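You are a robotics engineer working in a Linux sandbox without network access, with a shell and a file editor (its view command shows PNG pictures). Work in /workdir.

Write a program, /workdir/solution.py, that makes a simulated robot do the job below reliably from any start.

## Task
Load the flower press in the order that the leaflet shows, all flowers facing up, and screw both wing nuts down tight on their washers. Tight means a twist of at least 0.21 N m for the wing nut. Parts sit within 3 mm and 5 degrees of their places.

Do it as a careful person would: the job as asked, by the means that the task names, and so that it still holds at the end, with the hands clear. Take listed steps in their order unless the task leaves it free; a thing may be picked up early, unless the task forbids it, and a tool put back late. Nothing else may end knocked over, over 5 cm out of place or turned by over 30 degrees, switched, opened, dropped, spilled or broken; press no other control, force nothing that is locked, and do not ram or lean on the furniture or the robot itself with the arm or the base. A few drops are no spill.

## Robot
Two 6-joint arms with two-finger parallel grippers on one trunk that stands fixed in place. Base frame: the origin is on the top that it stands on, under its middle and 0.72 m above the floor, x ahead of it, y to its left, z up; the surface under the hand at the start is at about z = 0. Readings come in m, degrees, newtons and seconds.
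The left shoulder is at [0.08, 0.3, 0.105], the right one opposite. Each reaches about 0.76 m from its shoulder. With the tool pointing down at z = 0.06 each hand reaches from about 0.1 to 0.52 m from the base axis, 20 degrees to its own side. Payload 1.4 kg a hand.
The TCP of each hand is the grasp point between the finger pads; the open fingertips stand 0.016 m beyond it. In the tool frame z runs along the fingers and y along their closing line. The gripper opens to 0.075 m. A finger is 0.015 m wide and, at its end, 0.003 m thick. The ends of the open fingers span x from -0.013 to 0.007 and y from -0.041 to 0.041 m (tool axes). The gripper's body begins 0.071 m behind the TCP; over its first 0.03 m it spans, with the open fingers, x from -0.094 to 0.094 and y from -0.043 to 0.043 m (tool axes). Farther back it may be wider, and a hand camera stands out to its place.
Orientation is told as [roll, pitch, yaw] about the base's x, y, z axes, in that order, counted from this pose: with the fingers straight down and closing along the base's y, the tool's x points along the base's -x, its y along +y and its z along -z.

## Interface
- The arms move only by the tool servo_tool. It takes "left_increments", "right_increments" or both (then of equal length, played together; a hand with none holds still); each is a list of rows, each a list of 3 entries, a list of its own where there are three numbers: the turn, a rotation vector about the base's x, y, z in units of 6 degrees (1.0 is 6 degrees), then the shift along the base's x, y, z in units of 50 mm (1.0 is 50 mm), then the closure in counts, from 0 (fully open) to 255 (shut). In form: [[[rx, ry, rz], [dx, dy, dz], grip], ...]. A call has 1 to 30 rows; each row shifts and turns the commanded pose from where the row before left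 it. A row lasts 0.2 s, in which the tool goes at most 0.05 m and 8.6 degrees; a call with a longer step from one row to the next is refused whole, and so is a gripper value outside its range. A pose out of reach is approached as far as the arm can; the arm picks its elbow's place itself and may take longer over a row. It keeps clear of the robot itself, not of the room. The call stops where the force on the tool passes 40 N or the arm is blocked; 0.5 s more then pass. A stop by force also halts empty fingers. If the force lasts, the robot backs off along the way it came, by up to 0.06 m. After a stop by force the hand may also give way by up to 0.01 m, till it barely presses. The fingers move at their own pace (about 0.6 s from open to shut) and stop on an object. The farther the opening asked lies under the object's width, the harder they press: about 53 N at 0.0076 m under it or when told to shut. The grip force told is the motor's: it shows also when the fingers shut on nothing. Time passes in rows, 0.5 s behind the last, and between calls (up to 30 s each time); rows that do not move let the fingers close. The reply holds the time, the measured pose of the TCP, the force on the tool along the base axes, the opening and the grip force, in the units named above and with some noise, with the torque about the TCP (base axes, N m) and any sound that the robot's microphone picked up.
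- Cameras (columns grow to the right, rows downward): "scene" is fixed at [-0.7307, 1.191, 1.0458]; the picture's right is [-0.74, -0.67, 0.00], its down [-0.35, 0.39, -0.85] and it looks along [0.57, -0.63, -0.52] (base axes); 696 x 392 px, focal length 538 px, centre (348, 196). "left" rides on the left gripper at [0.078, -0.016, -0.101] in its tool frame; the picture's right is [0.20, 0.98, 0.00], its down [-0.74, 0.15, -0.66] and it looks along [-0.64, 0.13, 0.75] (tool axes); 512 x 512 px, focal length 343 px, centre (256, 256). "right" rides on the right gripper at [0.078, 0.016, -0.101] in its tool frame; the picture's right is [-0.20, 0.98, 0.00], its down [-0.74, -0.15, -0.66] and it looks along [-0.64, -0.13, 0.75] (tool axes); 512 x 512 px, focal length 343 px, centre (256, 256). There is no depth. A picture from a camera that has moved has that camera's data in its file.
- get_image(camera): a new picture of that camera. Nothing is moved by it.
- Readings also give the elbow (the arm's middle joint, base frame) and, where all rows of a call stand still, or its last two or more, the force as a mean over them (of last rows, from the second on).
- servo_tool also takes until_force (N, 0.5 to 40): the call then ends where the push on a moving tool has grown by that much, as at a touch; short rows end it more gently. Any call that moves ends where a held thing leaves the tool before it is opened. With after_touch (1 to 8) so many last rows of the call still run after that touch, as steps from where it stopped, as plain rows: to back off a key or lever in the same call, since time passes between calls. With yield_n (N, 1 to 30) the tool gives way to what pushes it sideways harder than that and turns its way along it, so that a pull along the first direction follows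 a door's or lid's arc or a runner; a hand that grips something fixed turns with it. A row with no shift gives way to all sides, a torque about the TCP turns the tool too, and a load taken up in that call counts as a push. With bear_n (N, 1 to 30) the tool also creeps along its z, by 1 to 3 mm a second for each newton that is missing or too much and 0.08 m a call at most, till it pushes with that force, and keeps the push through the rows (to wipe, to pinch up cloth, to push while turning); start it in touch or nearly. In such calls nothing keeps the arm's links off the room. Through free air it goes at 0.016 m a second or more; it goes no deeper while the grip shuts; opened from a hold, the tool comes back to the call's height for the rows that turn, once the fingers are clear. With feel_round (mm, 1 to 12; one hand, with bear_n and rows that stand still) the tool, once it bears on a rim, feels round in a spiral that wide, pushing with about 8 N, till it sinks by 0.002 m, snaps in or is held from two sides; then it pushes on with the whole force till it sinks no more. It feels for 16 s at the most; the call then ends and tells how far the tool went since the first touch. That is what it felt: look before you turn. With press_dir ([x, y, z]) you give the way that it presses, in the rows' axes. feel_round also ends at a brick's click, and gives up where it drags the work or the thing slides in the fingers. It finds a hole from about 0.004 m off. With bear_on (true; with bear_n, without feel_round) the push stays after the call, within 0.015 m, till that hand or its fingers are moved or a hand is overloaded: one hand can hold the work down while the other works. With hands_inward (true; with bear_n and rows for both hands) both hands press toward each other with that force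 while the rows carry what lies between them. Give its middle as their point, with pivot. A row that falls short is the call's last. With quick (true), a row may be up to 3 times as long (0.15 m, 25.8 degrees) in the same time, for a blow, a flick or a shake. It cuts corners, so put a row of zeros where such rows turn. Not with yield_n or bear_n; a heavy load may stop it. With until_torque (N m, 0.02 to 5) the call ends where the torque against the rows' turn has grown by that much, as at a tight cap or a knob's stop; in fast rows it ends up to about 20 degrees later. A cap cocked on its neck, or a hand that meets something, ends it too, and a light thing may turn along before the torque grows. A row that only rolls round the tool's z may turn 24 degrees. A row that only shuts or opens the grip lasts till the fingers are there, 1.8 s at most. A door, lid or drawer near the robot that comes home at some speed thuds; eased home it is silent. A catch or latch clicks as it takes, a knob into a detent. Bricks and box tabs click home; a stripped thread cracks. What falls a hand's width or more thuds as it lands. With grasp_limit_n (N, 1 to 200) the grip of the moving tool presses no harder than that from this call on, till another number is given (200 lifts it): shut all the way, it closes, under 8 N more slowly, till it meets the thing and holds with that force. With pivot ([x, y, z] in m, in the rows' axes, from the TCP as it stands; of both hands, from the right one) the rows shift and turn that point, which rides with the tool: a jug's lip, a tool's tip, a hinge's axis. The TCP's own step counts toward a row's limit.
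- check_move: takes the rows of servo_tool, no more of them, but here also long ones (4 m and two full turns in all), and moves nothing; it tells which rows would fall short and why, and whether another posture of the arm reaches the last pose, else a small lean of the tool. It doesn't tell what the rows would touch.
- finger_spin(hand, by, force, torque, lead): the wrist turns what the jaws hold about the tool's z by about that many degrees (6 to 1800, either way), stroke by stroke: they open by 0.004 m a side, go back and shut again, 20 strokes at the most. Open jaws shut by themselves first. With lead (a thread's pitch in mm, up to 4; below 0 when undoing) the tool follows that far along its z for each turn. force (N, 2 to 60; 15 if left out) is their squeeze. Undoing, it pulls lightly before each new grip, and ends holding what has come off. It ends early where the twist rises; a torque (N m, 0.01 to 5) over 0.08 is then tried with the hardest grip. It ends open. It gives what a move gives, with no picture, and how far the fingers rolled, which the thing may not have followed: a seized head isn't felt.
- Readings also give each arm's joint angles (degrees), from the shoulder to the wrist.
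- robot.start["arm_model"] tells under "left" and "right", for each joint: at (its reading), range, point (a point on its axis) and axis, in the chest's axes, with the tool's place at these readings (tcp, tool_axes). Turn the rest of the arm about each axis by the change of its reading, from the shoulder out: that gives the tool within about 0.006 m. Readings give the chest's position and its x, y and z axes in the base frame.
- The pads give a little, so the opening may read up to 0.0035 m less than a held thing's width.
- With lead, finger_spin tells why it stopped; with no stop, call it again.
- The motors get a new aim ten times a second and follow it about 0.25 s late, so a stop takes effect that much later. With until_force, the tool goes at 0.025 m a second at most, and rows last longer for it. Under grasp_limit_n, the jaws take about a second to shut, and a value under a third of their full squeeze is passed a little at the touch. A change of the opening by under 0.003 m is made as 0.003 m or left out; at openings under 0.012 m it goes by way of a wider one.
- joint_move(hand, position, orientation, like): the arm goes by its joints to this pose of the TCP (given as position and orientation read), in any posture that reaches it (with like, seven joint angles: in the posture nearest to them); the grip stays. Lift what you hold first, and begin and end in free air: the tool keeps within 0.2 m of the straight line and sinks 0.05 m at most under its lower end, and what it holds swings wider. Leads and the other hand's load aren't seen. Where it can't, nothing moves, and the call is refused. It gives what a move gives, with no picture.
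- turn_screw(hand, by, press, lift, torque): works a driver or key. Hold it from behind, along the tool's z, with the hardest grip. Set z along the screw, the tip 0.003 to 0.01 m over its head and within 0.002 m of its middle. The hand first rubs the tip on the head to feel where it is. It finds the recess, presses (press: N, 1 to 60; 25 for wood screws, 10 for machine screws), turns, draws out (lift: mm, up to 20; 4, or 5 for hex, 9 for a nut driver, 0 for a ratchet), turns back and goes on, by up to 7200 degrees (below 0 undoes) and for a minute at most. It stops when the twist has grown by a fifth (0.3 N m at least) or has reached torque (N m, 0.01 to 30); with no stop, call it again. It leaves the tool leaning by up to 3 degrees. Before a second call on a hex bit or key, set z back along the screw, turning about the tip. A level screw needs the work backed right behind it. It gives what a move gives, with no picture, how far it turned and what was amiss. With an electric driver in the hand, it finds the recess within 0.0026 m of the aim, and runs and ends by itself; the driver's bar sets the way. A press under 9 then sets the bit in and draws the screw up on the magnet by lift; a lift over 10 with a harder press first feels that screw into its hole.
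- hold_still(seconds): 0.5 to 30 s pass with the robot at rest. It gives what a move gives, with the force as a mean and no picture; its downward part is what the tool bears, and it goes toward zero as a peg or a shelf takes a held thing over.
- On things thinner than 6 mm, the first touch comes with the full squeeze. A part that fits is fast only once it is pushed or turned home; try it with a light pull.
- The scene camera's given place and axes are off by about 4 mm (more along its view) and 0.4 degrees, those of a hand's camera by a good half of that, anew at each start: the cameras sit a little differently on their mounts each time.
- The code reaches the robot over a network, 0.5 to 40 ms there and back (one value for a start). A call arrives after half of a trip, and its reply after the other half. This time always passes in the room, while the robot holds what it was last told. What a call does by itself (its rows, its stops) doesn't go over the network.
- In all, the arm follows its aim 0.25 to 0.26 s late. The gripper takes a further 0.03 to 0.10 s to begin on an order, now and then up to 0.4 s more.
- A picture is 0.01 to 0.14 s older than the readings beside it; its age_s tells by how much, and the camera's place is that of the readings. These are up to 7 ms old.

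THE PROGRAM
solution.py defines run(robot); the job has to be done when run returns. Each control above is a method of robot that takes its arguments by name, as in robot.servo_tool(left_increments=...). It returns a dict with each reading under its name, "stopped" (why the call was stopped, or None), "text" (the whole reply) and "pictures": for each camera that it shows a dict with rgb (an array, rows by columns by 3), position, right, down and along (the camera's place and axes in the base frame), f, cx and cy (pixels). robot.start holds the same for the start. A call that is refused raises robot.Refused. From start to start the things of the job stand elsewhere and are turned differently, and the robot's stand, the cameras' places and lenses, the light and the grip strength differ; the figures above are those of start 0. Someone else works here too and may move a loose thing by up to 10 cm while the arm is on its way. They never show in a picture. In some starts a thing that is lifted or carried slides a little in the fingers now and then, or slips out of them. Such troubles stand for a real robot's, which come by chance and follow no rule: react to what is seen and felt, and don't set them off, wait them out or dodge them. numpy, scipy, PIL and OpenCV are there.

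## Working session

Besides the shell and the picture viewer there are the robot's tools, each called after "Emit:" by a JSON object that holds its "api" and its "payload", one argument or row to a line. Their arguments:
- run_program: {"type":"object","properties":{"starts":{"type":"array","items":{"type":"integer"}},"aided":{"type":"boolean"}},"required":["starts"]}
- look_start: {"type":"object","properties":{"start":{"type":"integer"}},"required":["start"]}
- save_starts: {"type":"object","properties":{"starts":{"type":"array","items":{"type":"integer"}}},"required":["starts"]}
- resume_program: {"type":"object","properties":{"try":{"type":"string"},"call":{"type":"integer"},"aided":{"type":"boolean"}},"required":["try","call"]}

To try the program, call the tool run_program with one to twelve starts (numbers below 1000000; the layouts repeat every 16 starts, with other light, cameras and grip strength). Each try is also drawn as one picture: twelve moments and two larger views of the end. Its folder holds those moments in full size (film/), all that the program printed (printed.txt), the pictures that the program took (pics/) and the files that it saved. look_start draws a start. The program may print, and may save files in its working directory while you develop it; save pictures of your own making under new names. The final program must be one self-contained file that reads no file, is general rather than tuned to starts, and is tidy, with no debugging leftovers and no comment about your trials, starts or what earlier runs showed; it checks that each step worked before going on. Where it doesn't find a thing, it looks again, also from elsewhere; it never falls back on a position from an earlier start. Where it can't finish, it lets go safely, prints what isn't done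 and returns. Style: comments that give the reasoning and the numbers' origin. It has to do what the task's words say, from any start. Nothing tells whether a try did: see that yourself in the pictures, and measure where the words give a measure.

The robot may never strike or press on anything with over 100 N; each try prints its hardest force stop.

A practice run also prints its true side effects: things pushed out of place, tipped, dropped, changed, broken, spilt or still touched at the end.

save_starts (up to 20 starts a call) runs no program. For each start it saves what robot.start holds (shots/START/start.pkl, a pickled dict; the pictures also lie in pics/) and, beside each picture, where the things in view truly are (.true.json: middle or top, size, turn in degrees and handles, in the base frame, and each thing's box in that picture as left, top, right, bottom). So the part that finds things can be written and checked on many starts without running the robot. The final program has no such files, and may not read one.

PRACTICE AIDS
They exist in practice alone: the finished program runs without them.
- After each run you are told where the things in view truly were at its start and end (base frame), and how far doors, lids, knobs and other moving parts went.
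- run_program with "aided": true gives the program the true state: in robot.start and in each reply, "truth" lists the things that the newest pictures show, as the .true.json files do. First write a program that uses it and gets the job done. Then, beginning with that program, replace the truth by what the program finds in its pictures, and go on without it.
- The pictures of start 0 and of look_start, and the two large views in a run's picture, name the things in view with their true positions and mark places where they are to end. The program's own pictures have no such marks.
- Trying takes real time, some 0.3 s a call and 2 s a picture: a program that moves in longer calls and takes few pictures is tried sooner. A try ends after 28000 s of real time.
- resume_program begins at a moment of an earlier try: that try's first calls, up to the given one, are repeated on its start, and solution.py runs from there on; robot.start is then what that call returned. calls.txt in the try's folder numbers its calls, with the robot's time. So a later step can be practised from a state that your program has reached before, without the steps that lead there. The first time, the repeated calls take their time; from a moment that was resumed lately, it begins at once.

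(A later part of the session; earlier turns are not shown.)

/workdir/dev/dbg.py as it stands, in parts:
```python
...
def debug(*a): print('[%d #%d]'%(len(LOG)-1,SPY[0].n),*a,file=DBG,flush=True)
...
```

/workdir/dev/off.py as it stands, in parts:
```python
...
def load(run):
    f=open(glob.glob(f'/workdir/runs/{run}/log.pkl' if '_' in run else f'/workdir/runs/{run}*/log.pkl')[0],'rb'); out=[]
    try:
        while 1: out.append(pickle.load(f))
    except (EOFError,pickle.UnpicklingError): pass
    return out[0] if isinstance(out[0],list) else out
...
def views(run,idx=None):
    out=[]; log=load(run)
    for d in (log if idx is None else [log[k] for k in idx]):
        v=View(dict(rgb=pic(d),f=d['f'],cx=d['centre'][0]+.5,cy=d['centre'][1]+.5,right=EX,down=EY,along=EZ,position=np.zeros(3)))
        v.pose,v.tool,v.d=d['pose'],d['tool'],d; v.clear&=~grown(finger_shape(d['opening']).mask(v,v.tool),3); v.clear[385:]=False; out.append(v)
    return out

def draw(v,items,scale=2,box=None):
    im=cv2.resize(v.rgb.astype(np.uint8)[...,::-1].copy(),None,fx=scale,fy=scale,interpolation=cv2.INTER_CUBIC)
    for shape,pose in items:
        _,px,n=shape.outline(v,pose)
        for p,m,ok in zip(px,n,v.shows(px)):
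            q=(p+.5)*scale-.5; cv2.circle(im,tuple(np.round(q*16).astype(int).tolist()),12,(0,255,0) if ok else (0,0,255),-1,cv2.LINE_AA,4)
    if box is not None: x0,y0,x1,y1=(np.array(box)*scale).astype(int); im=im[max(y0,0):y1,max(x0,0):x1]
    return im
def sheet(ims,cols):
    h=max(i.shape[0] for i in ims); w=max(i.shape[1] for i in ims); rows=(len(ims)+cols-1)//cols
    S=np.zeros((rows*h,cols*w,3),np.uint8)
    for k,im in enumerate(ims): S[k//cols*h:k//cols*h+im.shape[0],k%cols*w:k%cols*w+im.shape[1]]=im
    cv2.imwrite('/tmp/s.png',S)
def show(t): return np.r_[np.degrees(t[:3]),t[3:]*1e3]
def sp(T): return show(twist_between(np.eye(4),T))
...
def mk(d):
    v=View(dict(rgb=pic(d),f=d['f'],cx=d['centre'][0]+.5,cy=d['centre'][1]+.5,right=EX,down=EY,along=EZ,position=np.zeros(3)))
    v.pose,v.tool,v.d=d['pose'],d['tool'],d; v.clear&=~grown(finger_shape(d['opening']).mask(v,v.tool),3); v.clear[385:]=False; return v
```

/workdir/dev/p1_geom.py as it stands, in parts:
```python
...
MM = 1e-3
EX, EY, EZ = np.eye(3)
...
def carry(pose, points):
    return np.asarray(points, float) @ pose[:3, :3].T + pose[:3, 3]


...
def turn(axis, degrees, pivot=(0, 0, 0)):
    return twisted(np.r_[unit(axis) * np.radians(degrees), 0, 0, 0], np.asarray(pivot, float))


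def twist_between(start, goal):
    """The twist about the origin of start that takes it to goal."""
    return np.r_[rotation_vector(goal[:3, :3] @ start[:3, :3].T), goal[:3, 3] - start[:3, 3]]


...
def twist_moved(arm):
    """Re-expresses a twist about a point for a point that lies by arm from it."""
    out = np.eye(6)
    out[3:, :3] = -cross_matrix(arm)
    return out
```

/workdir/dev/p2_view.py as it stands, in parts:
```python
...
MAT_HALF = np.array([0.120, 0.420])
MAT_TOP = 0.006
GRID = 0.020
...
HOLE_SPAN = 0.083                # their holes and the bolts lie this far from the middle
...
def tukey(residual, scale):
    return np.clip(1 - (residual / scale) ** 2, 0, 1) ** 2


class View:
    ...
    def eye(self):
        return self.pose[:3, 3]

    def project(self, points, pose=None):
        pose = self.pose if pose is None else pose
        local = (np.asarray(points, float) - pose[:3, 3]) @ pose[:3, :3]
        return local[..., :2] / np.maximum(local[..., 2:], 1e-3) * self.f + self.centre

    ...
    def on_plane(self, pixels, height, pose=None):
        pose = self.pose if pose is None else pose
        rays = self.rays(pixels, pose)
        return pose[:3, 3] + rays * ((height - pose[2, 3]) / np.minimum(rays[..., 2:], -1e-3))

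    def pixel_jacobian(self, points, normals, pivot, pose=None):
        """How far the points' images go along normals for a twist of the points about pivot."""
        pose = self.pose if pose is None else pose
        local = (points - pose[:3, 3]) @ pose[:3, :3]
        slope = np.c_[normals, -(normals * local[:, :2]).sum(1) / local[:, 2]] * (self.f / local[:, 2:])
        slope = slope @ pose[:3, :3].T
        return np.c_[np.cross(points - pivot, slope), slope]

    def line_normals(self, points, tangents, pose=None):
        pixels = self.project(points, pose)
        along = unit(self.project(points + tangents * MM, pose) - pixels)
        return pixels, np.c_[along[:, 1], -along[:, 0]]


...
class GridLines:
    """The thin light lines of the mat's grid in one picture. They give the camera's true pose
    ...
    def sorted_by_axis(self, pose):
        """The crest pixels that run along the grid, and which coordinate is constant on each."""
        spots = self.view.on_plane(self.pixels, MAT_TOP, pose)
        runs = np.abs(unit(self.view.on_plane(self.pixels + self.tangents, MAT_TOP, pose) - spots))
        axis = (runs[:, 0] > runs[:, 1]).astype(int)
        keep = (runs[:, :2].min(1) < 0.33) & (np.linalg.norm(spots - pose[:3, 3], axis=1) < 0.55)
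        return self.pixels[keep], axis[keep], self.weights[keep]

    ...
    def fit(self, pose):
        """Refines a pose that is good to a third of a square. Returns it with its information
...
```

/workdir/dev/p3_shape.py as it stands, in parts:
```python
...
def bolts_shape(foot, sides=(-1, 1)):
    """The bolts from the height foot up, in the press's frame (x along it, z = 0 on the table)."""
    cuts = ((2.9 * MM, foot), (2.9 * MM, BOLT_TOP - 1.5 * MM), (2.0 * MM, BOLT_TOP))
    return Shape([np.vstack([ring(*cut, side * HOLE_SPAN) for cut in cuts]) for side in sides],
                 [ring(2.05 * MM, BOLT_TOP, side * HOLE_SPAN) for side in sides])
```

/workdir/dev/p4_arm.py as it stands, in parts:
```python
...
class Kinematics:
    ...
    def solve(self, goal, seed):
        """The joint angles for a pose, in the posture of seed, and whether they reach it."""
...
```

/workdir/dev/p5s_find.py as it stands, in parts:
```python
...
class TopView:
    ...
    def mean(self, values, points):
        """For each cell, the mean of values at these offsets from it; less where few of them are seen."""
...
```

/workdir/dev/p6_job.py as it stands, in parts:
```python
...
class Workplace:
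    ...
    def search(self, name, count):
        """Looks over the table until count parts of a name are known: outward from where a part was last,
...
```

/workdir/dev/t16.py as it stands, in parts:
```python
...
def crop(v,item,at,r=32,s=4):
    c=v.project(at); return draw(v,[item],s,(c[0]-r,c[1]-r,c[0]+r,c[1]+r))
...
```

```bash
cd /workdir/dev; cat > t1.py <<'E'
exec(open('/workdir/dev/off.py').read())
vs=views('053_start218',[60,64,65,66,68,69,72,81])
ims=[]
for v in vs:
    ims.append(draw(v,[],4,(240,60,330,150)))
for v in vs:
    ims.append(draw(v,[],4,(170,290,260,380)))
sheet(ims,4)
E
python3 t1.py
```

```text
(no output)
```

View /tmp/s.png

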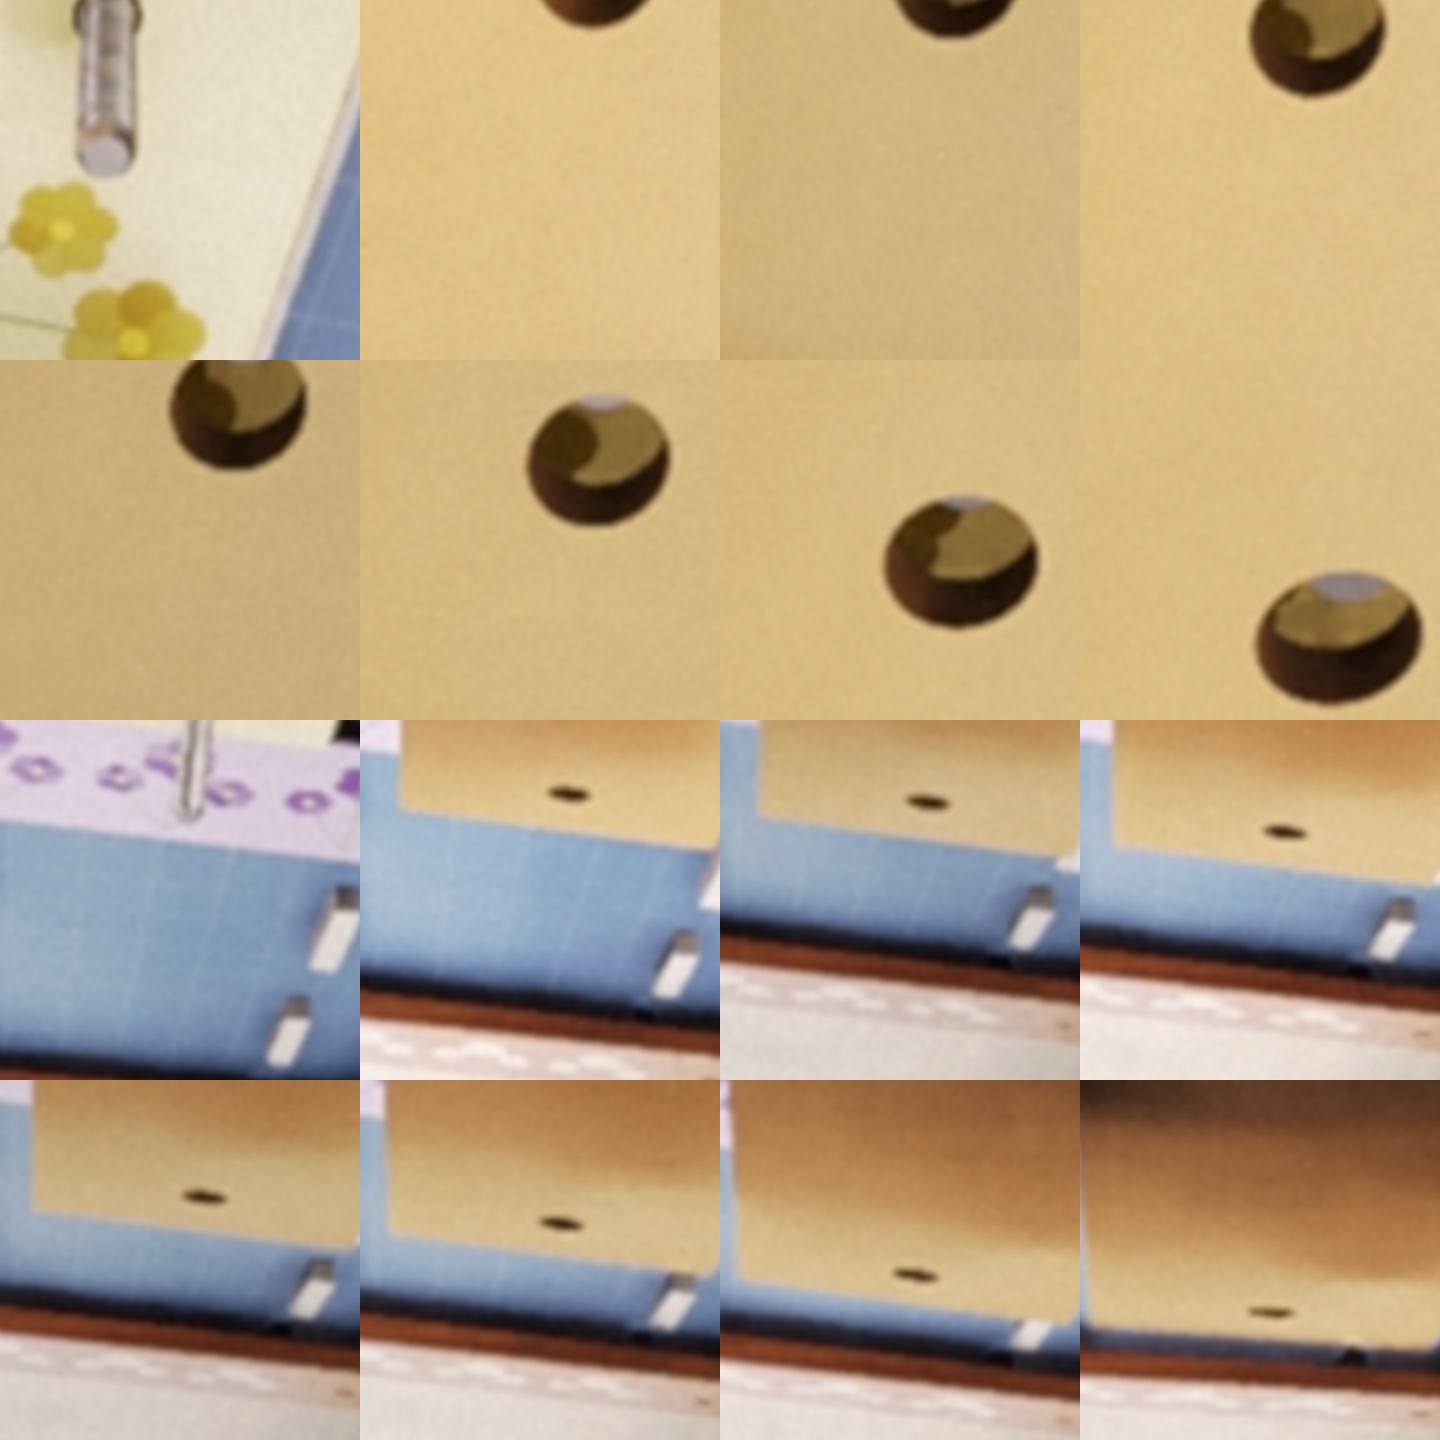

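```bash
cd /workdir/dev; grep -E " look " ../runs/053_start218/debug.txt | cut -c1-140 | tail -30; cat > t1.py <<'E'
exec(open('/workdir/dev/off.py').read())
idx=[15,28,34,43,60,66,69,72]
vs=views('053_start218',idx)
ims=[]
P=turn(EZ,-89.68); P[:2,3]=[.00095,-.00078]
for v,k,top in zip(vs,idx,[.018,.022,.024,.028,.030,.05,.05,.05]):
    print(k,v.d['tag'],v.f,v.centre,sp(v.pose),v.d['fixed'])
    for s in(-1,1):
        px=v.project(carry(P,[s*HOLE_SPAN,0,.05])).astype(int)
        ims.append(draw(v,[(bolts_shape(top+MM),P)],4,(px[0]-30,max(px[1]-40,0),px[0]+30,max(px[1]-40,0)+80)))
sheet(ims[::2]+ims[1::2],8)
E
python3 t1.py
```

```text
[-1 #4] look 0 r calibrate [  0.07   0.18   0.4    2.79 -10.68  -3.18]
[0 #7] look 1 r calibrate [-0.1   0.05  0.1   0.26  0.92  0.73]
[1 #10] look 2 r calibrate [ 0.32 -0.07 -0.36  0.25  0.17  0.44]
[2 #13] look 3 r calibrate [-0.32 -0.28  0.   -0.38  0.9   0.07]
[6 #25] look 7 r calibrate UNFIXED
[7 #29] look 8 l calibrate [ 1.06  2.37 -1.84  8.6  -1.81  0.18]
[8 #32] look 9 l calibrate [-0.23  0.05  0.05 -0.98 -1.22  0.4 ]
[9 #35] look 10 l calibrate [-0.75  0.09  0.42 -0.46 -0.6  -0.37]
[10 #38] look 11 l calibrate [ 0.46  0.03  0.14  0.2  -1.07  1.3 ]
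[13 #47] look 14 l calibrate UNFIXED
[15 #52] look 16 l read_order UNFIXED
[18 #64] look 19 l look_at UNFIXED
15 press_view 343.1 [255.5 255.5] [128.13  13.55   4.22 -12.88 142.21 183.11] True
28 press_view 343.1 [255.5 255.5] [128.28  13.37   3.64 -11.97 143.94 183.21] True
34 press_view 343.1 [255.5 255.5] [128.37  13.23   3.84 -10.48 143.72 185.64] True
43 press_view 343.1 [255.5 255.5] [128.39  13.7    3.78 -11.35 141.96 184.37] True
60 press_view 343.1 [255.5 255.5] [128.26  13.58   4.46 -12.52 143.26 183.8 ] True
66 track 343.1 [255.5 255.5] [119.34  14.29   2.75 -12.26 123.94 137.41] True
69 track 343.1 [255.5 255.5] [118.82  14.35   2.48 -12.21 124.18 130.24] True
72 track 343.1 [255.5 255.5] [118.61  14.37   2.16 -11.8  123.47 120.86] True
```

View /tmp/s.png

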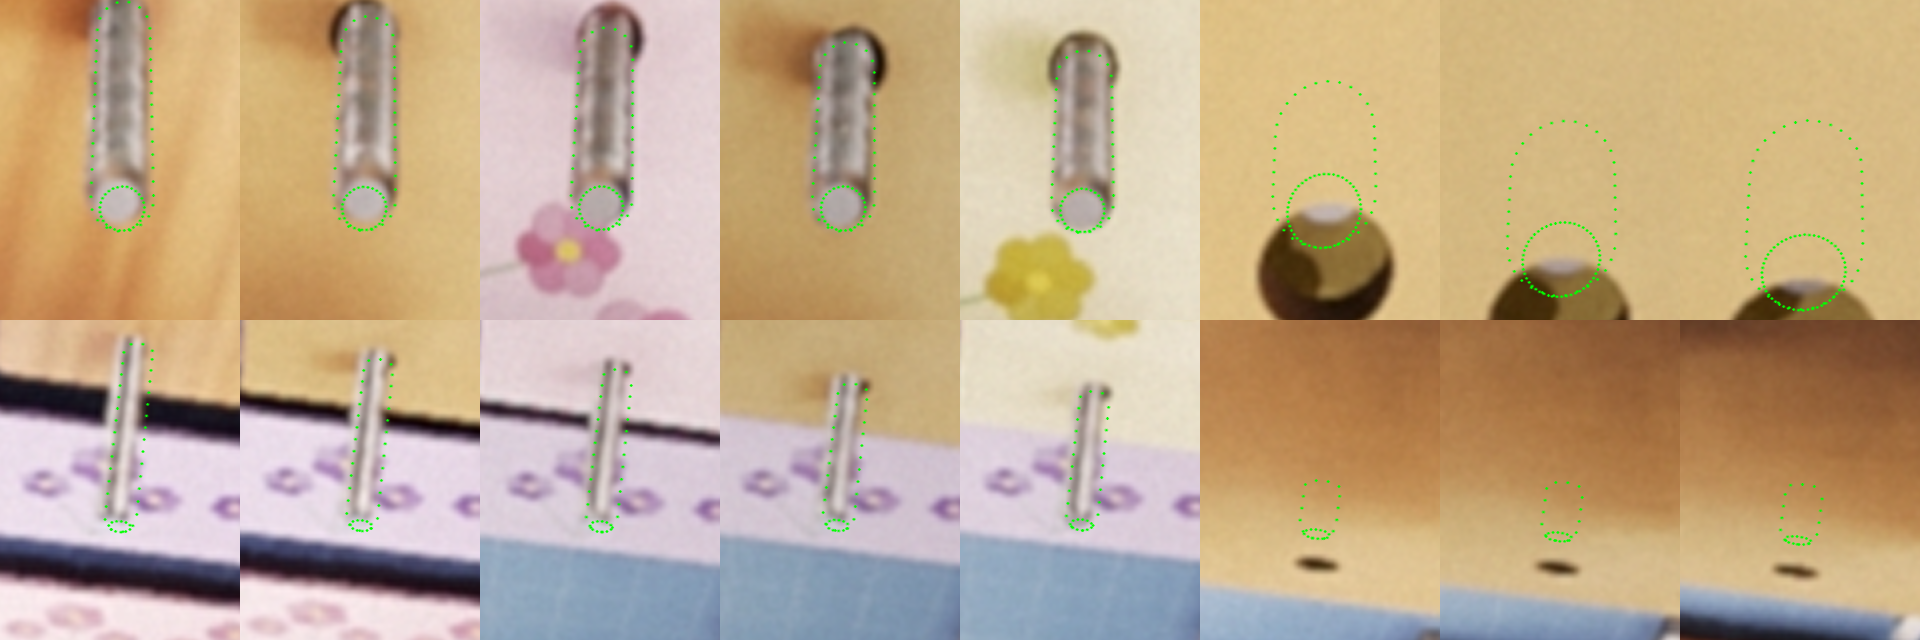

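```bash
cd /workdir/runs; cat > /tmp/st.py <<'E'
import glob,re,numpy as np
np.set_printoptions(linewidth=200,suppress=True,precision=2)
num=lambda s:np.array([float(x) for x in re.findall(r'-?\d+\.?\d*(?:e-?\d+)?',s)])
allp=[];first=[]
for f in sorted(glob.glob('0[345]*/debug.txt')):
    L=open(f).read().split('\n'); px=[];ent=[];cur=[];press=[]
    for l in L:
        if ' placed ' in l and '[' in l.split('placed')[1]:
            a=re.findall(r'\[([^\]]*)\]',l); v=num(a[1]); 
            if len(v)==6: px.append(v[3:])
        if ' press ' in l:
            a=re.findall(r'\[([^\]]*)\]',l); press.append(num(a[1])[3:5])
        if ' entered ' in l:
            a=re.findall(r'\[([^\]]*)\]',l); o,h=num(a[1]),num(a[2])
            if len(h)==2: cur.append((o,h))
        if 'DONE' in l or 'RECOVER' in l:
            if cur: ent.append(len(cur)); first+= [np.r_[o,h] for o,h in cur[:1]]
            cur=[]
    if len(px)>3:
        px=np.array(px); allp.append(px.mean(0)); print(f[:13],'placed',px.mean(0),px.std(0)[:2],'press0',press[0],'mean',np.mean(press,0),ent)
print(np.mean(allp,0),np.std(allp,0))
first=np.array(first); ok=first[:,4:].max(1)<-.8
print(ok.mean(),len(ok)); print('ok',first[ok].mean(0),first[ok].std(0)); print(first[~ok])
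E
python3 /tmp/st.py
```

```text
031_start112/ placed [-0.61  0.08  0.14] [0.22 0.26] press0 [-0.02 -0.1 ] mean [ 0.26 -0.42] [1, 1, 2]
031_start113/ placed [-0.93 -0.17  1.48] [0.48 0.73] press0 [-0.01 -0.08] mean [-0.   -0.11] [1, 2, 1, 1, 2, 1]
031_start114/ placed [-1.32 -0.3   1.19] [0.76 0.51] press0 [-0.03 -0.24] mean [ 0.33 -0.25] [1, 1, 2, 2, 1, 1]
031_start115/ placed [-0.73  0.16 -1.4 ] [0.05 0.03] press0 [-0.15 -0.23] mean [-0.15 -0.23] []
031_start116/ placed [-0.5   0.12  0.38] [0.67 1.07] press0 [ 0.01 -0.11] mean [-0.01  0.16] [1, 3, 2, 1, 1, 3, 1, 1]
031_start117/ placed [-1.11 -0.52  0.15] [0.52 0.41] press0 [ 0.16 -0.21] mean [ 0.12 -0.02] [1, 1, 1, 1]
031_start119/ placed [ 0.12 -0.64  2.31] [1.35 0.23] press0 [ 0.07 -0.26] mean [ 0.07 -0.26] [5]
032_start112/ placed [-0.11 -0.23  0.03] [0.5  0.76] press0 [-0.02 -0.21] mean [-0.04 -0.55] [1, 1, 2, 1, 3, 1, 1, 1]
032_start113/ placed [-0.06 -0.09  0.02] [0.48 0.8 ] press0 [-0.01 -0.09] mean [0.12 0.07] [1, 1, 1, 1, 1, 1, 1, 1]
032_start114/ placed [-0.04 -0.21 -0.02] [0.56 0.55] press0 [ 0.01 -0.18] mean [-0.33 -0.54] [1, 1, 1, 1, 1, 2, 1, 1]
032_start115/ placed [-1.15 -0.24  0.02] [0.55 0.6 ] press0 [-0.21 -0.22] mean [0.22 0.09] [1, 1, 1, 1, 1, 1, 1, 1]
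032_start117/ placed [-0.56 -0.42  0.08] [0.43 0.85] press0 [ 0.12 -0.27] mean [ 0.27 -0.51] [1, 2, 1, 2, 1, 1, 1, 1]
032_start118/ placed [-0.34 -0.64  0.03] [0.52 0.76] press0 [-0.04 -0.18] mean [-0.1  -0.55] [1, 1, 1, 1, 3, 1, 1, 1]
032_start120/ placed [-0.94 -0.33  0.09] [0.92 0.85] press0 [-0.25 -0.04] mean [0.05 0.27] [1, 1, 1, 1, 1, 2, 1, 1]
033_start121/ placed [-0.47 -0.89 -0.08] [0.3  0.66] press0 [-0.18 -0.02] mean [ 0.17 -0.32] [1, 1, 1]
033_start122/ placed [-0.08  0.09  0.08] [0.66 0.35] press0 [-0.07 -0.12] mean [ 0.02 -0.43] [1, 1, 1, 1, 1, 1, 1, 1]
033_start123/ placed [-0.88  0.09  0.05] [0.59 0.5 ] press0 [-0.02 -0.15] mean [ 0.33 -0.01] [1, 1, 1, 1, 1, 1, 1, 1]
033_start124/ placed [ 0.23 -0.5  -0.02] [0.24 0.7 ] press0 [ 0.04 -0.03] mean [-0.18 -0.47] [1, 1, 1, 1, 1, 1, 1, 1]
033_start125/ placed [-0.95 -0.36  0.07] [0.43 0.62] press0 [-0.06 -0.06] mean [-0.1   0.24] [2, 1, 1, 1, 1, 1, 1, 1]
033_start126/ placed [-0.75 -0.23  0.05] [0.33 0.48] press0 [ 0.   -0.15] mean [ 0.33 -0.35] [1, 1, 1, 1, 1, 1, 1, 1]
033_start127/ placed [-0.69 -0.24  0.01] [0.59 0.81] press0 [-0.04 -0.17] mean [-0.1  -0.33] [1, 1, 1, 2, 1, 1, 1, 1]
033_start128/ placed [-0.44  0.08  0.03] [0.72 0.59] press0 [0.03 0.02] mean [ 0.11 -0.1 ] [1, 1, 1, 1, 1, 1, 1, 1]
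033_start130/ placed [0.35 0.14 0.01] [0.22 0.75] press0 [ 0.04 -0.16] mean [ 0.02 -0.49] [1, 1, 1, 2, 1, 1, 1, 1]
033_start135/ placed [-0.76 -0.35 -0.  ] [0.46 1.26] press0 [ 0.11 -0.05] mean [-0.09  0.3 ] [1, 1, 1, 2, 1, 1, 1, 1]
036_start137/ placed [-0.69 -0.05  0.01] [0.55 0.39] press0 [0.01 0.01] mean [0.2  0.28] [1, 1, 1, 1, 1, 1, 1, 1]
036_start138/ placed [-0.31 -0.06  0.1 ] [0.93 0.56] press0 [-0.06 -0.09] mean [ 0.23 -0.28] [1, 1, 2, 1, 1, 1, 1, 1]
036_start140/ placed [ 0.23 -0.33  0.03] [0.21 0.76] press0 [-0.03 -0.06] mean [ 0.34 -0.44] [1, 1, 1, 1, 1, 1, 1, 1]
036_start144/ placed [-0.64  0.03  0.08] [0.58 0.77] press0 [-0.1  -0.02] mean [ 0.16 -0.13] [1, 2, 2, 1, 1, 2, 1, 1]
036_start145/ placed [-0.65 -0.08  0.07] [0.53 0.56] press0 [ 0.08 -0.09] mean [ 0.27 -0.23] [1, 1, 1, 1, 1, 1, 1, 1]
036_start146/ placed [-0.32 -0.05  0.04] [0.44 0.55] press0 [ 0.03 -0.11] mean [0.15 0.06] [1, 1, 1, 1, 2, 2, 1, 1]
036_start150/ placed [-0.1  -0.34  0.03] [0.58 0.69] press0 [ 0.02 -0.16] mean [ 0.02 -0.11] [1, 1, 1, 1, 2, 1, 1, 1]
036_start151/ placed [-0.94 -0.29  0.06] [0.5  0.67] press0 [-0.18 -0.18] mean [-0.49 -0.41] [1, 1, 1, 1, 1, 1, 1, 1]
041_start162/ placed [-0.92 -0.17  0.08] [0.41 0.71] press0 [-0.24 -0.13] mean [ 0.13 -0.41] [2, 1, 1, 1, 1, 2, 1, 1]
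041_start163/ placed [-0.69 -0.3   0.07] [0.58 0.77] press0 [-0.2 -0.2] mean [ 0.03 -0.25] [1, 1, 1, 2, 1, 1, 1, 1]
041_start164/ placed [-0.7   0.06  0.06] [0.59 0.91] press0 [ 0.   -0.11] mean [-0.06  0.29] [1, 1, 1, 1, 1, 1, 1, 1]
041_start165/ placed [-0.2   0.04 -0.03] [0.88 0.64] press0 [ 0.03 -0.15] mean [ 0.05 -0.03] [1, 1, 1, 1, 1, 1, 1, 1]
041_start168/ placed [-0.72 -0.11  0.05] [0.51 0.76] press0 [ 0.06 -0.14] mean [0.17 0.16] [2, 1, 2, 2, 2, 1, 1, 1]
041_start171/ placed [-0.69 -0.15  0.05] [0.52 0.81] press0 [-0.18 -0.21] mean [-0.15 -0.12] [1, 3, 2, 1, 3, 1, 1, 1]
041_start172/ placed [ 0.22 -0.4   0.04] [0.48 0.84] press0 [-0.05 -0.06] mean [-0.17 -0.47] [1, 1, 1, 2, 1, 1, 1, 1]
041_start173/ placed [0.1  0.16 0.06] [0.54 0.54] press0 [-0.04 -0.12] mean [ 0.12 -0.36] [1, 1, 1, 1, 1, 2, 1, 1]
041_start174/ placed [-0.36 -0.49  0.03] [0.67 0.28] press0 [0.1 0. ] mean [0.08 0.32] [1, 1, 1, 1, 1, 1, 1, 1]
041_start175/ placed [-0.39 -0.32  0.06] [0.5  0.73] press0 [-0.13 -0.19] mean [ 0.07 -0.43] [2, 1, 1, 1, 1, 1, 1, 1]
046_start176/ placed [-0.03  0.01 -0.12] [0.46 0.74] press0 [ 0.04 -0.15] mean [ 0.14 -0.48] [1, 1, 1, 1, 1, 1, 1, 1]
046_start177/ placed [ 0.1   0.19 -0.08] [0.3  0.55] press0 [ 0.04 -0.06] mean [-0.05 -0.18] [1, 1, 1, 1, 1, 1, 1, 1]
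046_start182/ placed [-0.48  0.04 -0.08] [0.55 0.66] press0 [ 0.03 -0.17] mean [0.03 0.2 ] [1, 3, 1, 2, 1, 1, 1, 1]
046_start183/ placed [-0.76  0.01  0.04] [0.46 0.36] press0 [-0.02 -0.18] mean [0.15 0.02] [1, 1, 2, 1, 1, 1, 2, 1]
046_start185/ placed [-0.56  0.03 -0.  ] [0.66 0.69] press0 [-0.04 -0.24] mean [ 0.08 -0.01] [1, 2, 1, 4, 1, 1, 1, 2]
046_start186/ placed [-0.31  0.38  0.08] [0.88 0.57] press0 [-0.13 -0.07] mean [ 0.07 -0.2 ] [1, 1, 1, 1, 1, 1, 1, 1]
050_start209/ placed [-0.4   0.2   0.06] [0.8  0.61] press0 [-0.14  0.01] mean [0.24 0.25] [1, 1, 1, 1, 1]
053_start215/ placed [-0.83 -0.56  0.05] [0.33 0.81] press0 [-0.2  -0.19] mean [0.21 0.07] [1, 1, 1, 1, 1, 1, 1, 1]
053_start218/ placed [-0.57  0.34  0.13] [0.32 0.31] press0 [-0.3  -0.22] mean [ 0.44 -0.4 ] [1, 1, 3, 6, 12]
[-0.48 -0.15  0.11] [0.4  0.27 0.46]
0.894878706199461 371
ok [-0.06  0.06  0.02  0.08 -3.88 -3.9 ] [0.52 0.5  0.58 0.5  0.84 0.96]
[[ -0.34   0.01   1.01   0.12  -5.08  -0.08]
 [  1.11  -0.94   1.29  -0.92   0.09  -0.01]
 [ -0.25  -0.23  -0.94  -0.23  -0.13  -0.09]
 [ -0.42  -1.49   0.01  -1.49   0.56   0.71]
 [ -0.66   0.26  -0.11   0.44  -0.51  -7.77]
 [  0.48  -0.01   0.84   0.17  -6.29   0.83]
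 [  1.35  -2.41   0.85  -0.85 -12.95   9.54]
 [  0.54  -0.34   0.88  -0.15  -8.02  -0.77]
 [ -0.98  -1.07  -0.19  -1.05   0.63   0.82]
 [ -0.14  -0.52   0.36  -0.51   0.17   0.46]
 [  0.29  -1.24   0.78  -1.22   0.47   0.72]
 [ -0.37  -0.17  -1.41  -0.04  -5.32   0.48]
 [ -1.31   0.54  -0.77   0.84  -0.73 -10.28]
 [  0.56  -0.31   0.63  -0.31   0.03   0.13]
 [  0.4   -0.81   0.4   -0.8    0.07   0.21]
 [  0.19  -1.25  -0.02  -1.25   0.67   1.02]
 [ -0.08  -0.48   0.72  -0.45  -0.09  -0.09]
 [ -0.61  -0.1   -0.95  -0.03  -5.19  -0.29]
 [  0.88  -0.04   1.64   0.15  -6.57   0.79]
 [  0.01  -0.3   -0.12  -0.18  -5.39   0.21]
 [ -0.8    0.87  -0.43   1.03  -0.57  -7.27]
 [  0.41  -0.43   0.33  -0.42  -0.02   0.19]
 [  0.12   0.44  -0.41   0.64  -7.08   0.59]
 [ -0.35   0.35   0.09   0.53  -7.01   0.04]
 [  0.03   0.58  -0.29   0.67  -5.19  -0.22]
 [  0.11   0.04   0.11   0.12  -4.73  -0.23]
 [ -1.46   0.74  -0.38   0.96   0.73  -7.67]
 [  0.94  -0.49   0.51  -0.46  -0.53  -0.21]
 [  1.07  -0.56   0.97  -0.53  -0.55   0.28]
 [ -0.38  -1.19  -1.09  -1.16   0.6    0.8 ]
 [  0.35  -0.56   1.15  -0.47  -4.54   0.06]
 [ -1.09  -0.33  -1.22  -0.31  -0.09  -0.09]
 [  0.63   0.28   1.64   0.4   -5.25   0.78]
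 [  0.05  -0.1    1.04  -0.03  -4.5   -0.09]
 [  0.93  -0.12   2.04   0.11  -7.56   0.6 ]
 [ -0.97   0.07  -1.57   0.27  -0.53  -8.1 ]
 [ -0.09  -0.5    1.03  -0.47   0.72   0.91]
 [ -0.19  -0.32   0.38  -0.32   0.78   0.75]
 [  0.48  -0.45   0.97  -0.43   0.69   0.81]]
```

```bash
cd /workdir/dev; cat > t2.py <<'E'
exec(open('/workdir/dev/off.py').read())
from scipy.optimize import least_squares
def calib(run,hand='left',n=14):
    log=load(run); idx=[k for k,d in enumerate(log) if d['hand']==hand and d['fixed']]; idx=idx[::max(len(idx)//n,1)]
    data=[]
    for k in idx:
        v=mk(log[k]); g=GridLines(v); r=g.fit(v.pose)
        if not r: continue
        pose=r[0]; px,ax,w=g.sorted_by_axis(pose); s=v.on_plane(px,MAT_TOP,pose); i=np.arange(len(ax)); tgt=np.round(s[i,ax]/GRID)*GRID
        s2=s.copy(); s2[i,ax]=tgt; e,nr=v.line_normals(s2,np.eye(3)[1-ax],pose); miss=((px-e)*nr).sum(1); ok=(np.abs(miss)<1)&(np.abs(s[:,:2])<MAT_HALF-.005).all(1)
        data.append((v,pose,px[ok],s2[ok],nr[ok],w[ok]))
    # linear: per view 6 + f, cx, cy, k1
    H=np.zeros((4,4)); b=np.zeros(4)
    for v,pose,px,s2,nr,w in data:
        e=v.project(s2,pose); miss=((px-e)*nr).sum(1); J=-v.pixel_jacobian(s2,nr,pose[:3,3],pose); u=(e-v.centre)
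        K=np.c_[(u*nr).sum(1)/100,nr,(u*nr).sum(1)*((u/v.f)**2).sum(1)/100]
        W=w*tukey(miss,1.2); A=J.T@(J*W[:,None]); B=J.T@(K*W[:,None]); Ai=np.linalg.inv(A)
        H+=K.T@(K*W[:,None])-B.T@Ai@B; b+=K.T@(W*miss)-B.T@Ai@(J.T@(W*miss))
    print(run,hand,round(data[0][0].f,1),len(data),'f%,cx,cy,k1%',np.linalg.solve(H,b),'f only',b[0]/H[0,0])
for r in ['053_start218','053_start215','041_start171','041_start172','046_start185','046_start176']: calib(r)
log=load('053_start218')
for k in [28,38,39,60,64,65,66,68,69,72]:
    v=mk(log[k]); g=GridLines(v); r=g.fit(v.pose); C=np.linalg.inv(r[1]); M=twist_moved(np.array([0,.083,.059])-v.eye)
    print(k,v.d['tag'],len(g.pixels),show(twist_between(v.pose,r[0])),'sd at bolt',np.sqrt(np.diag(M@C@M.T))[3:]*1e3)
E
python3 t2.py
```

```text
053_start218 left 343.1 17 f%,cx,cy,k1% [ 0.   -0.23  0.69  0.12] f only -0.1730283311613822
053_start215 left 343.1 14 f%,cx,cy,k1% [-0.38 -0.01 -0.92  0.06] f only -0.2111515603480842
041_start171 left 343.1 16 f%,cx,cy,k1% [ 0.05  0.05 -0.18  0.14] f only 0.0029246245611171664
041_start172 left 343.1 15 f%,cx,cy,k1% [ 0.16 -0.2   0.53  0.15] f only -0.06505158561588145
046_start185 left 343.1 15 f%,cx,cy,k1% [-0.06  0.02  0.14  0.05] f only -0.13173353019710488
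046_start176 left 343.1 16 f%,cx,cy,k1% [ 0.07 -0.   -0.12  0.1 ] f only 0.0427434593163409
28 press_view 3072 [ 0.    0.01 -0.    0.03 -0.01  0.01] sd at bolt [0.07 0.04 0.06]
38 track 2056 [-0.01 -0.    0.   -0.01  0.03 -0.02] sd at bolt [0.1  0.05 0.13]
39 track 2338 [-0.01 -0.01  0.   -0.03  0.02 -0.01] sd at bolt [0.07 0.05 0.06]
60 press_view 3101 [ 0.01  0.   -0.    0.01 -0.02  0.01] sd at bolt [0.07 0.04 0.06]
64 track 2092 [-0.01 -0.01  0.   -0.03  0.02 -0.02] sd at bolt [0.1  0.05 0.12]
65 track 2289 [-0.01 -0.    0.   -0.01  0.02 -0.01] sd at bolt [0.07 0.05 0.06]
66 track 2020 [-0.01 -0.    0.   -0.01  0.01 -0.01] sd at bolt [0.08 0.05 0.09]
68 track 1968 [-0.01 -0.01  0.   -0.02  0.02 -0.01] sd at bolt [0.08 0.05 0.09]
69 track 1907 [-0.01 -0.01  0.   -0.02  0.02 -0.01] sd at bolt [0.08 0.06 0.07]
72 track 1835 [-0.   -0.    0.   -0.01  0.01 -0.  ] sd at bolt [0.07 0.05 0.05]
```

```bash
cd /workdir/dev; cat > t1.py <<'E'
exec(open('/workdir/dev/off.py').read())
idx=[95,96,97,98,99,100,103,104]
vs=views('053_start215',idx)
ims=[]
for v,k in zip(vs,idx):
    c=v.project(carry(v.tool,[0.001,0,.0125])).astype(int)
    if k==95: c=v.project([-.085,-.025,.0176]).astype(int)
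    if k==100: c=v.project([0,.083,.05]).astype(int)
    ims.append(draw(v,[],4,(c[0]-48,c[1]-40,c[0]+48,c[1]+40)))
sheet(ims,4)
E
python3 t1.py
```

```text
(no output)
```

View /tmp/s.png

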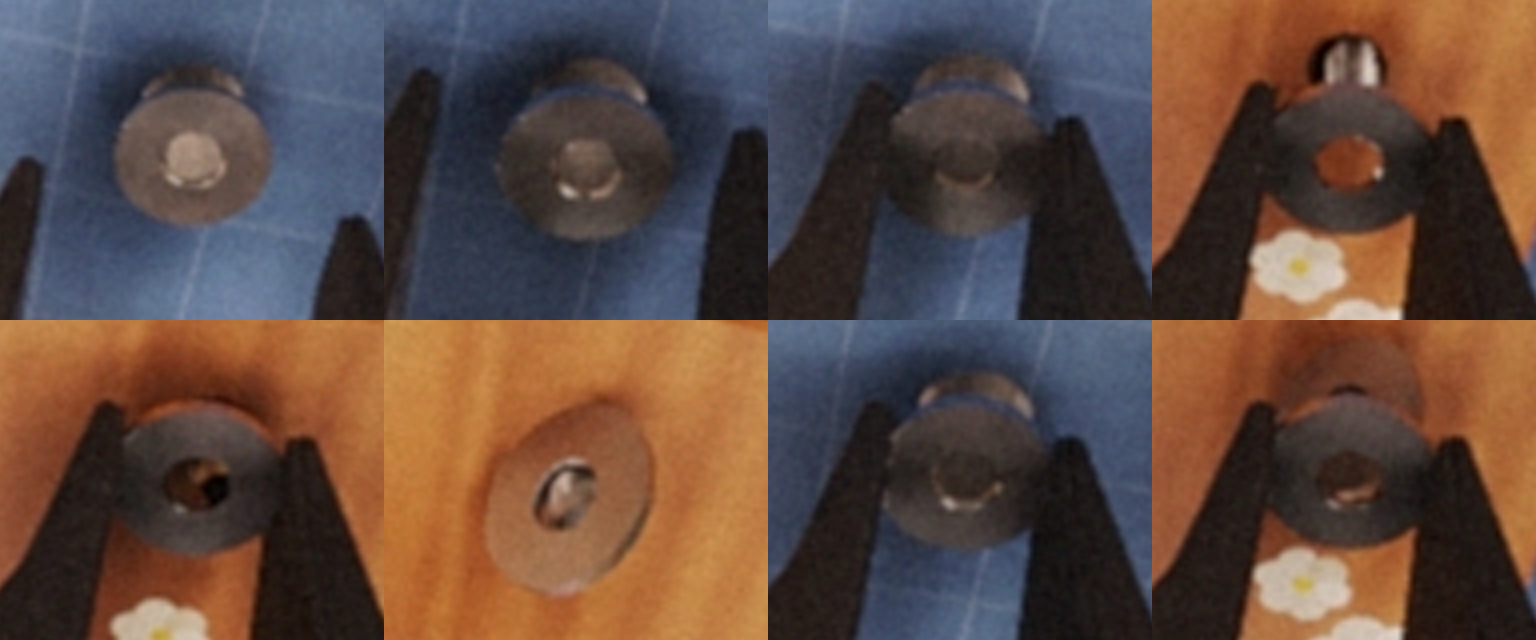

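```bash
cd /workdir/runs/052_start215/pics; python3 -c "
from PIL import Image,ImageDraw
import glob
f=sorted(glob.glob('*.png'),key=lambda s:int(s.split('_')[0]))
f=f[96:126]
W=Image.new('RGB',(6*300,5*225))
for i,p in enumerate(f):
    im=Image.open(p).crop((0,0,512,384)).resize((300,225)); ImageDraw.Draw(im).text((3,3),p,fill=(0,255,0)); W.paste(im,(i%6*300,i//6*225))
W.save('/tmp/m.png')
"
```

```text
(no output)
```

View /tmp/m.png

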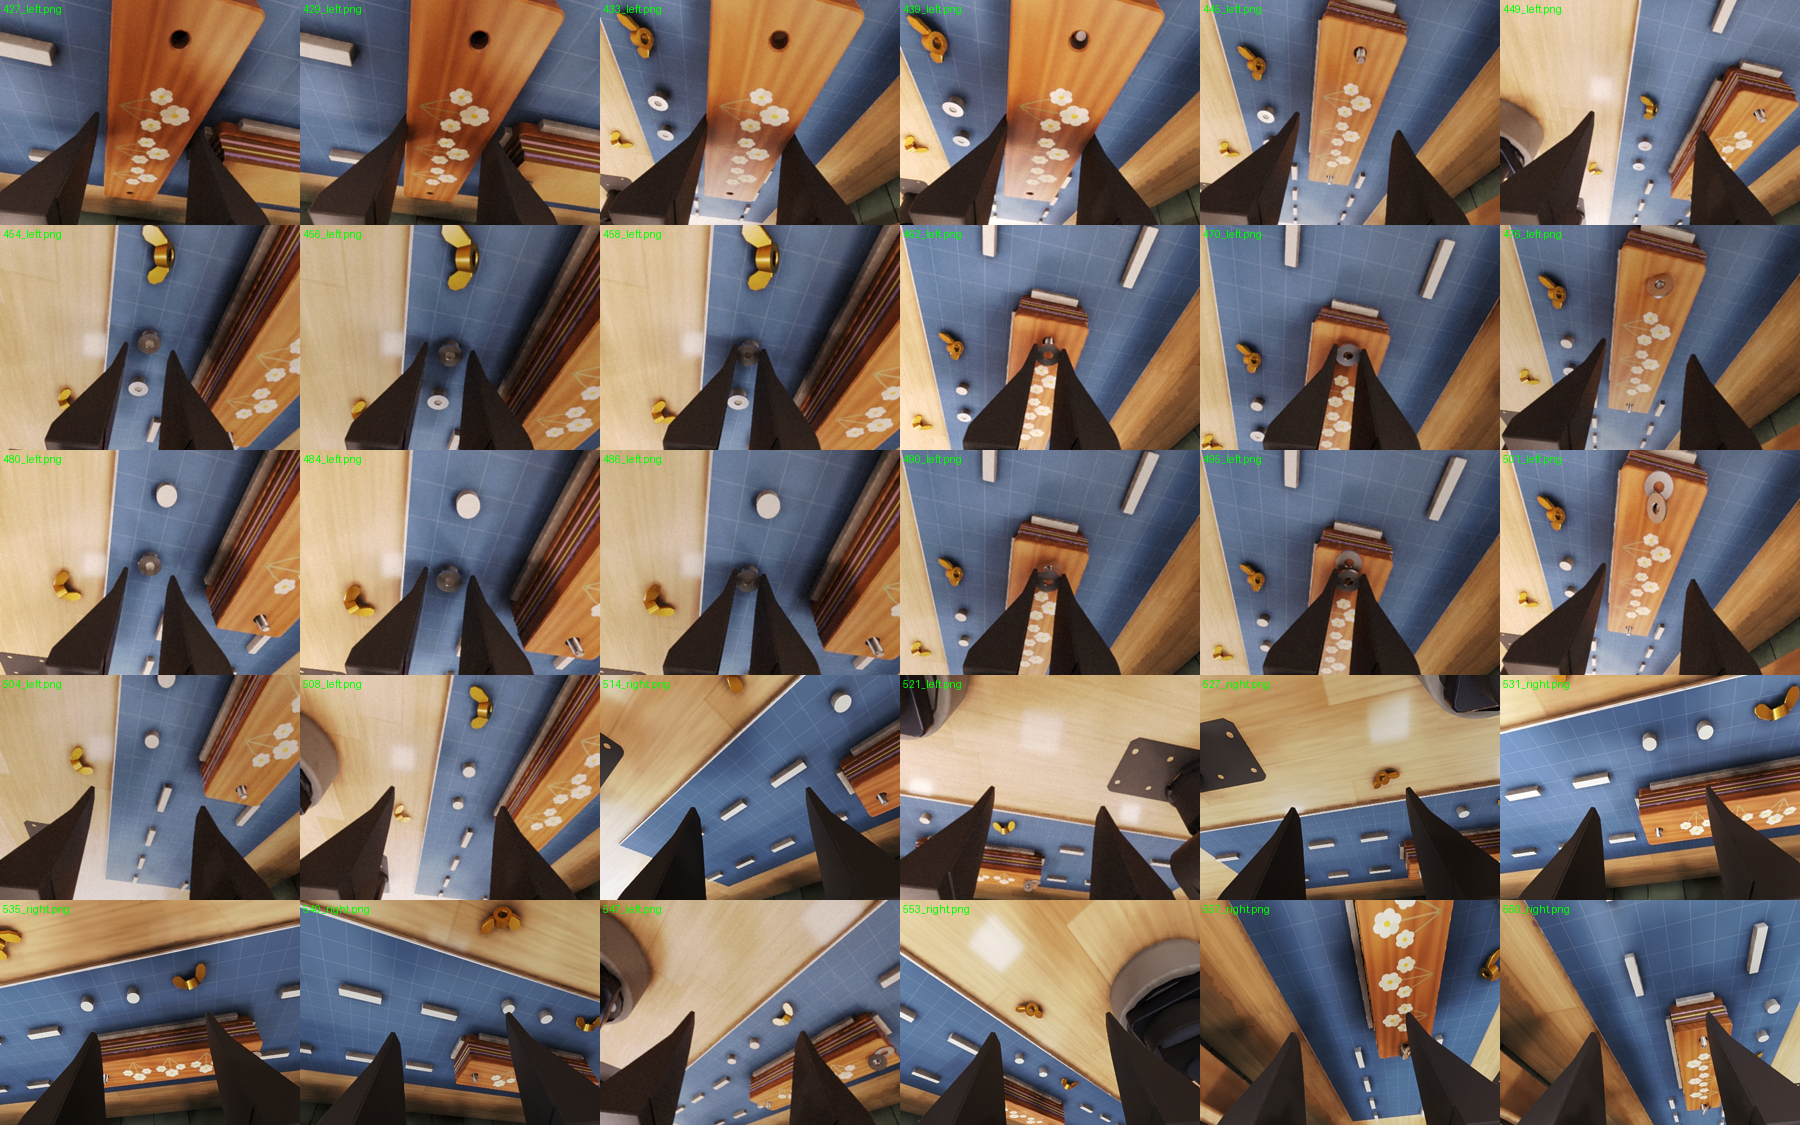

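```bash
cd /workdir/runs; cat > /tmp/st2.py <<'E'
import glob,re,numpy as np
np.set_printoptions(linewidth=200,suppress=True,precision=1)
num=lambda s:np.array([float(x) for x in re.findall(r'-?\d+\.?\d*(?:e-?\d+)?',s)])
n=0;quiet=0;sup=[]
for f in sorted(glob.glob('0[345]*/debug.txt')):
    if f<'032': continue
    L=open(f).read().split('\n'); on=False; out=[];odd=False
    for l in L:
        a=re.findall(r'\[([^\]]*)\]',l)
        if ' down washer' in l: on=True; out=[l.split()[0]]; odd=False
        if not on: continue
        if ' gripped ' in l: s=num(l.split(']')[2].split('[')[0])[0]; out.append('g%.2f %s'%(s,num(a[1])[3:5])); sup.append(s)
        if ' track ' in l:
            s=num(l.split(']')[-1]); v=num(a[2]); acc=s[0]>s[1]+.05
            out.append('t%.2f/%.2f'%tuple(s)+(' SLIP%s'%v[[0,1,3,4,5]] if acc else '')); odd|=acc and np.abs(v[3:]).max()>.7
        if ' entered ' in l: out.append('e%s%s'%(num(a[1]),num(a[2]))); odd|=sum(o[0]=='e' for o in out)>1
        if re.search(r'\] washer ',l) or 'RECOVER' in l:
            s=l.split()[-1]; out.append('=> '+s); on=False; n+=1
            if odd or 'RECOVER' in l or float(s)<.52: print(f[:12],' '.join(out))
            else: quiet+=1
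print(n,quiet,np.percentile(sup,[0,5,25,50,75])*100)
E
python3 /tmp/st2.py | cut -c1-330
```

```text
032_start112 [102 g0.44 [0.6 0.1] t0.63/0.63 t0.56/0.57 e[ 0.5 -0.3][-1.4] t0.47/0.46 e[ 0.6 -0.2][-4.8] => 0.72
032_start114 [81 g0.74 [ 1. -0.] t0.65/0.66 t0.70/0.69 e[ 0.1 -0.5][-1.1] t0.60/0.59 e[-0.  -0.4][-4.2] => 0.69
032_start118 [78 g0.70 [0.9 0.1] t0.61/0.61 t0.70/0.69 e[-1.5 -0. ][0.4] t0.67/0.67 e[-1.4  0.2][0.3] t0.67/0.66 t0.66/0.65 e[-1.5  0.1][0.5] t0.60/0.60 t0.54/0.53 e[0.4 0. ][-3.4] => 0.62
033_start122 [81 g0.50 [1.5 0.1] t0.64/0.64 t0.46/0.46 e[-0.1  0.4][-1.4] t0.48/0.47 e[-0.6 -0.2][-4.1] => 0.72
033_start125 [86 g0.56 [-0.  0.] t0.63/0.62 t0.57/0.57 e[-2. -0.][0.9] t0.62/0.63 t0.52/0.50 e[-0.   0.2][-2.5] => 0.65
033_start127 [99 g0.71 [ 1.4 -0.2] t0.79/0.77 t0.69/0.69 e[-0.4  1.9][1.] t0.67/0.67 t0.57/0.58 e[ 0.5 -0.3][-3.9] => 0.7
036_start138 [119 g0.52 [ 0.2 -0.1] t0.70/0.71 t0.53/0.53 e[0.4 0.2][-1.6] t0.38/0.36 e[-0.4 -0.8][-6.1] => 0.7
036_start151 [88 g0.43 [-0.9 -0.1] t0.45/0.37 SLIP[-8.3  0.3  0.3 -1.4 -3. ] t0.53/0.51 e[ 0.6 -1.1][-3.5] => 0.65
041_start162 [84 g0.43 [-0.9  0.1] t0.52/0.45 SLIP[-5.2 -0.9  0.3 -1.4 -2.9] t0.49/0.48 e[-0.1 -1.6][-2.3] => 0.65
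046_start177 [110 g0.49 [ 0.5 -1.3] => hand
053_start215 [96 g0.32 [-0.5 -0.1] t0.40/0.34 SLIP[-1.2 -0.5  0.7 -1.7 -2.7] t0.45/0.45 e[-2.  -0.2][-2.1] => 0.19
053_start215 [102 g0.29 [-1.   0.4] t0.36/0.32 => hand
84 72 [29.  33.2 44.2 53.  61. ]
```

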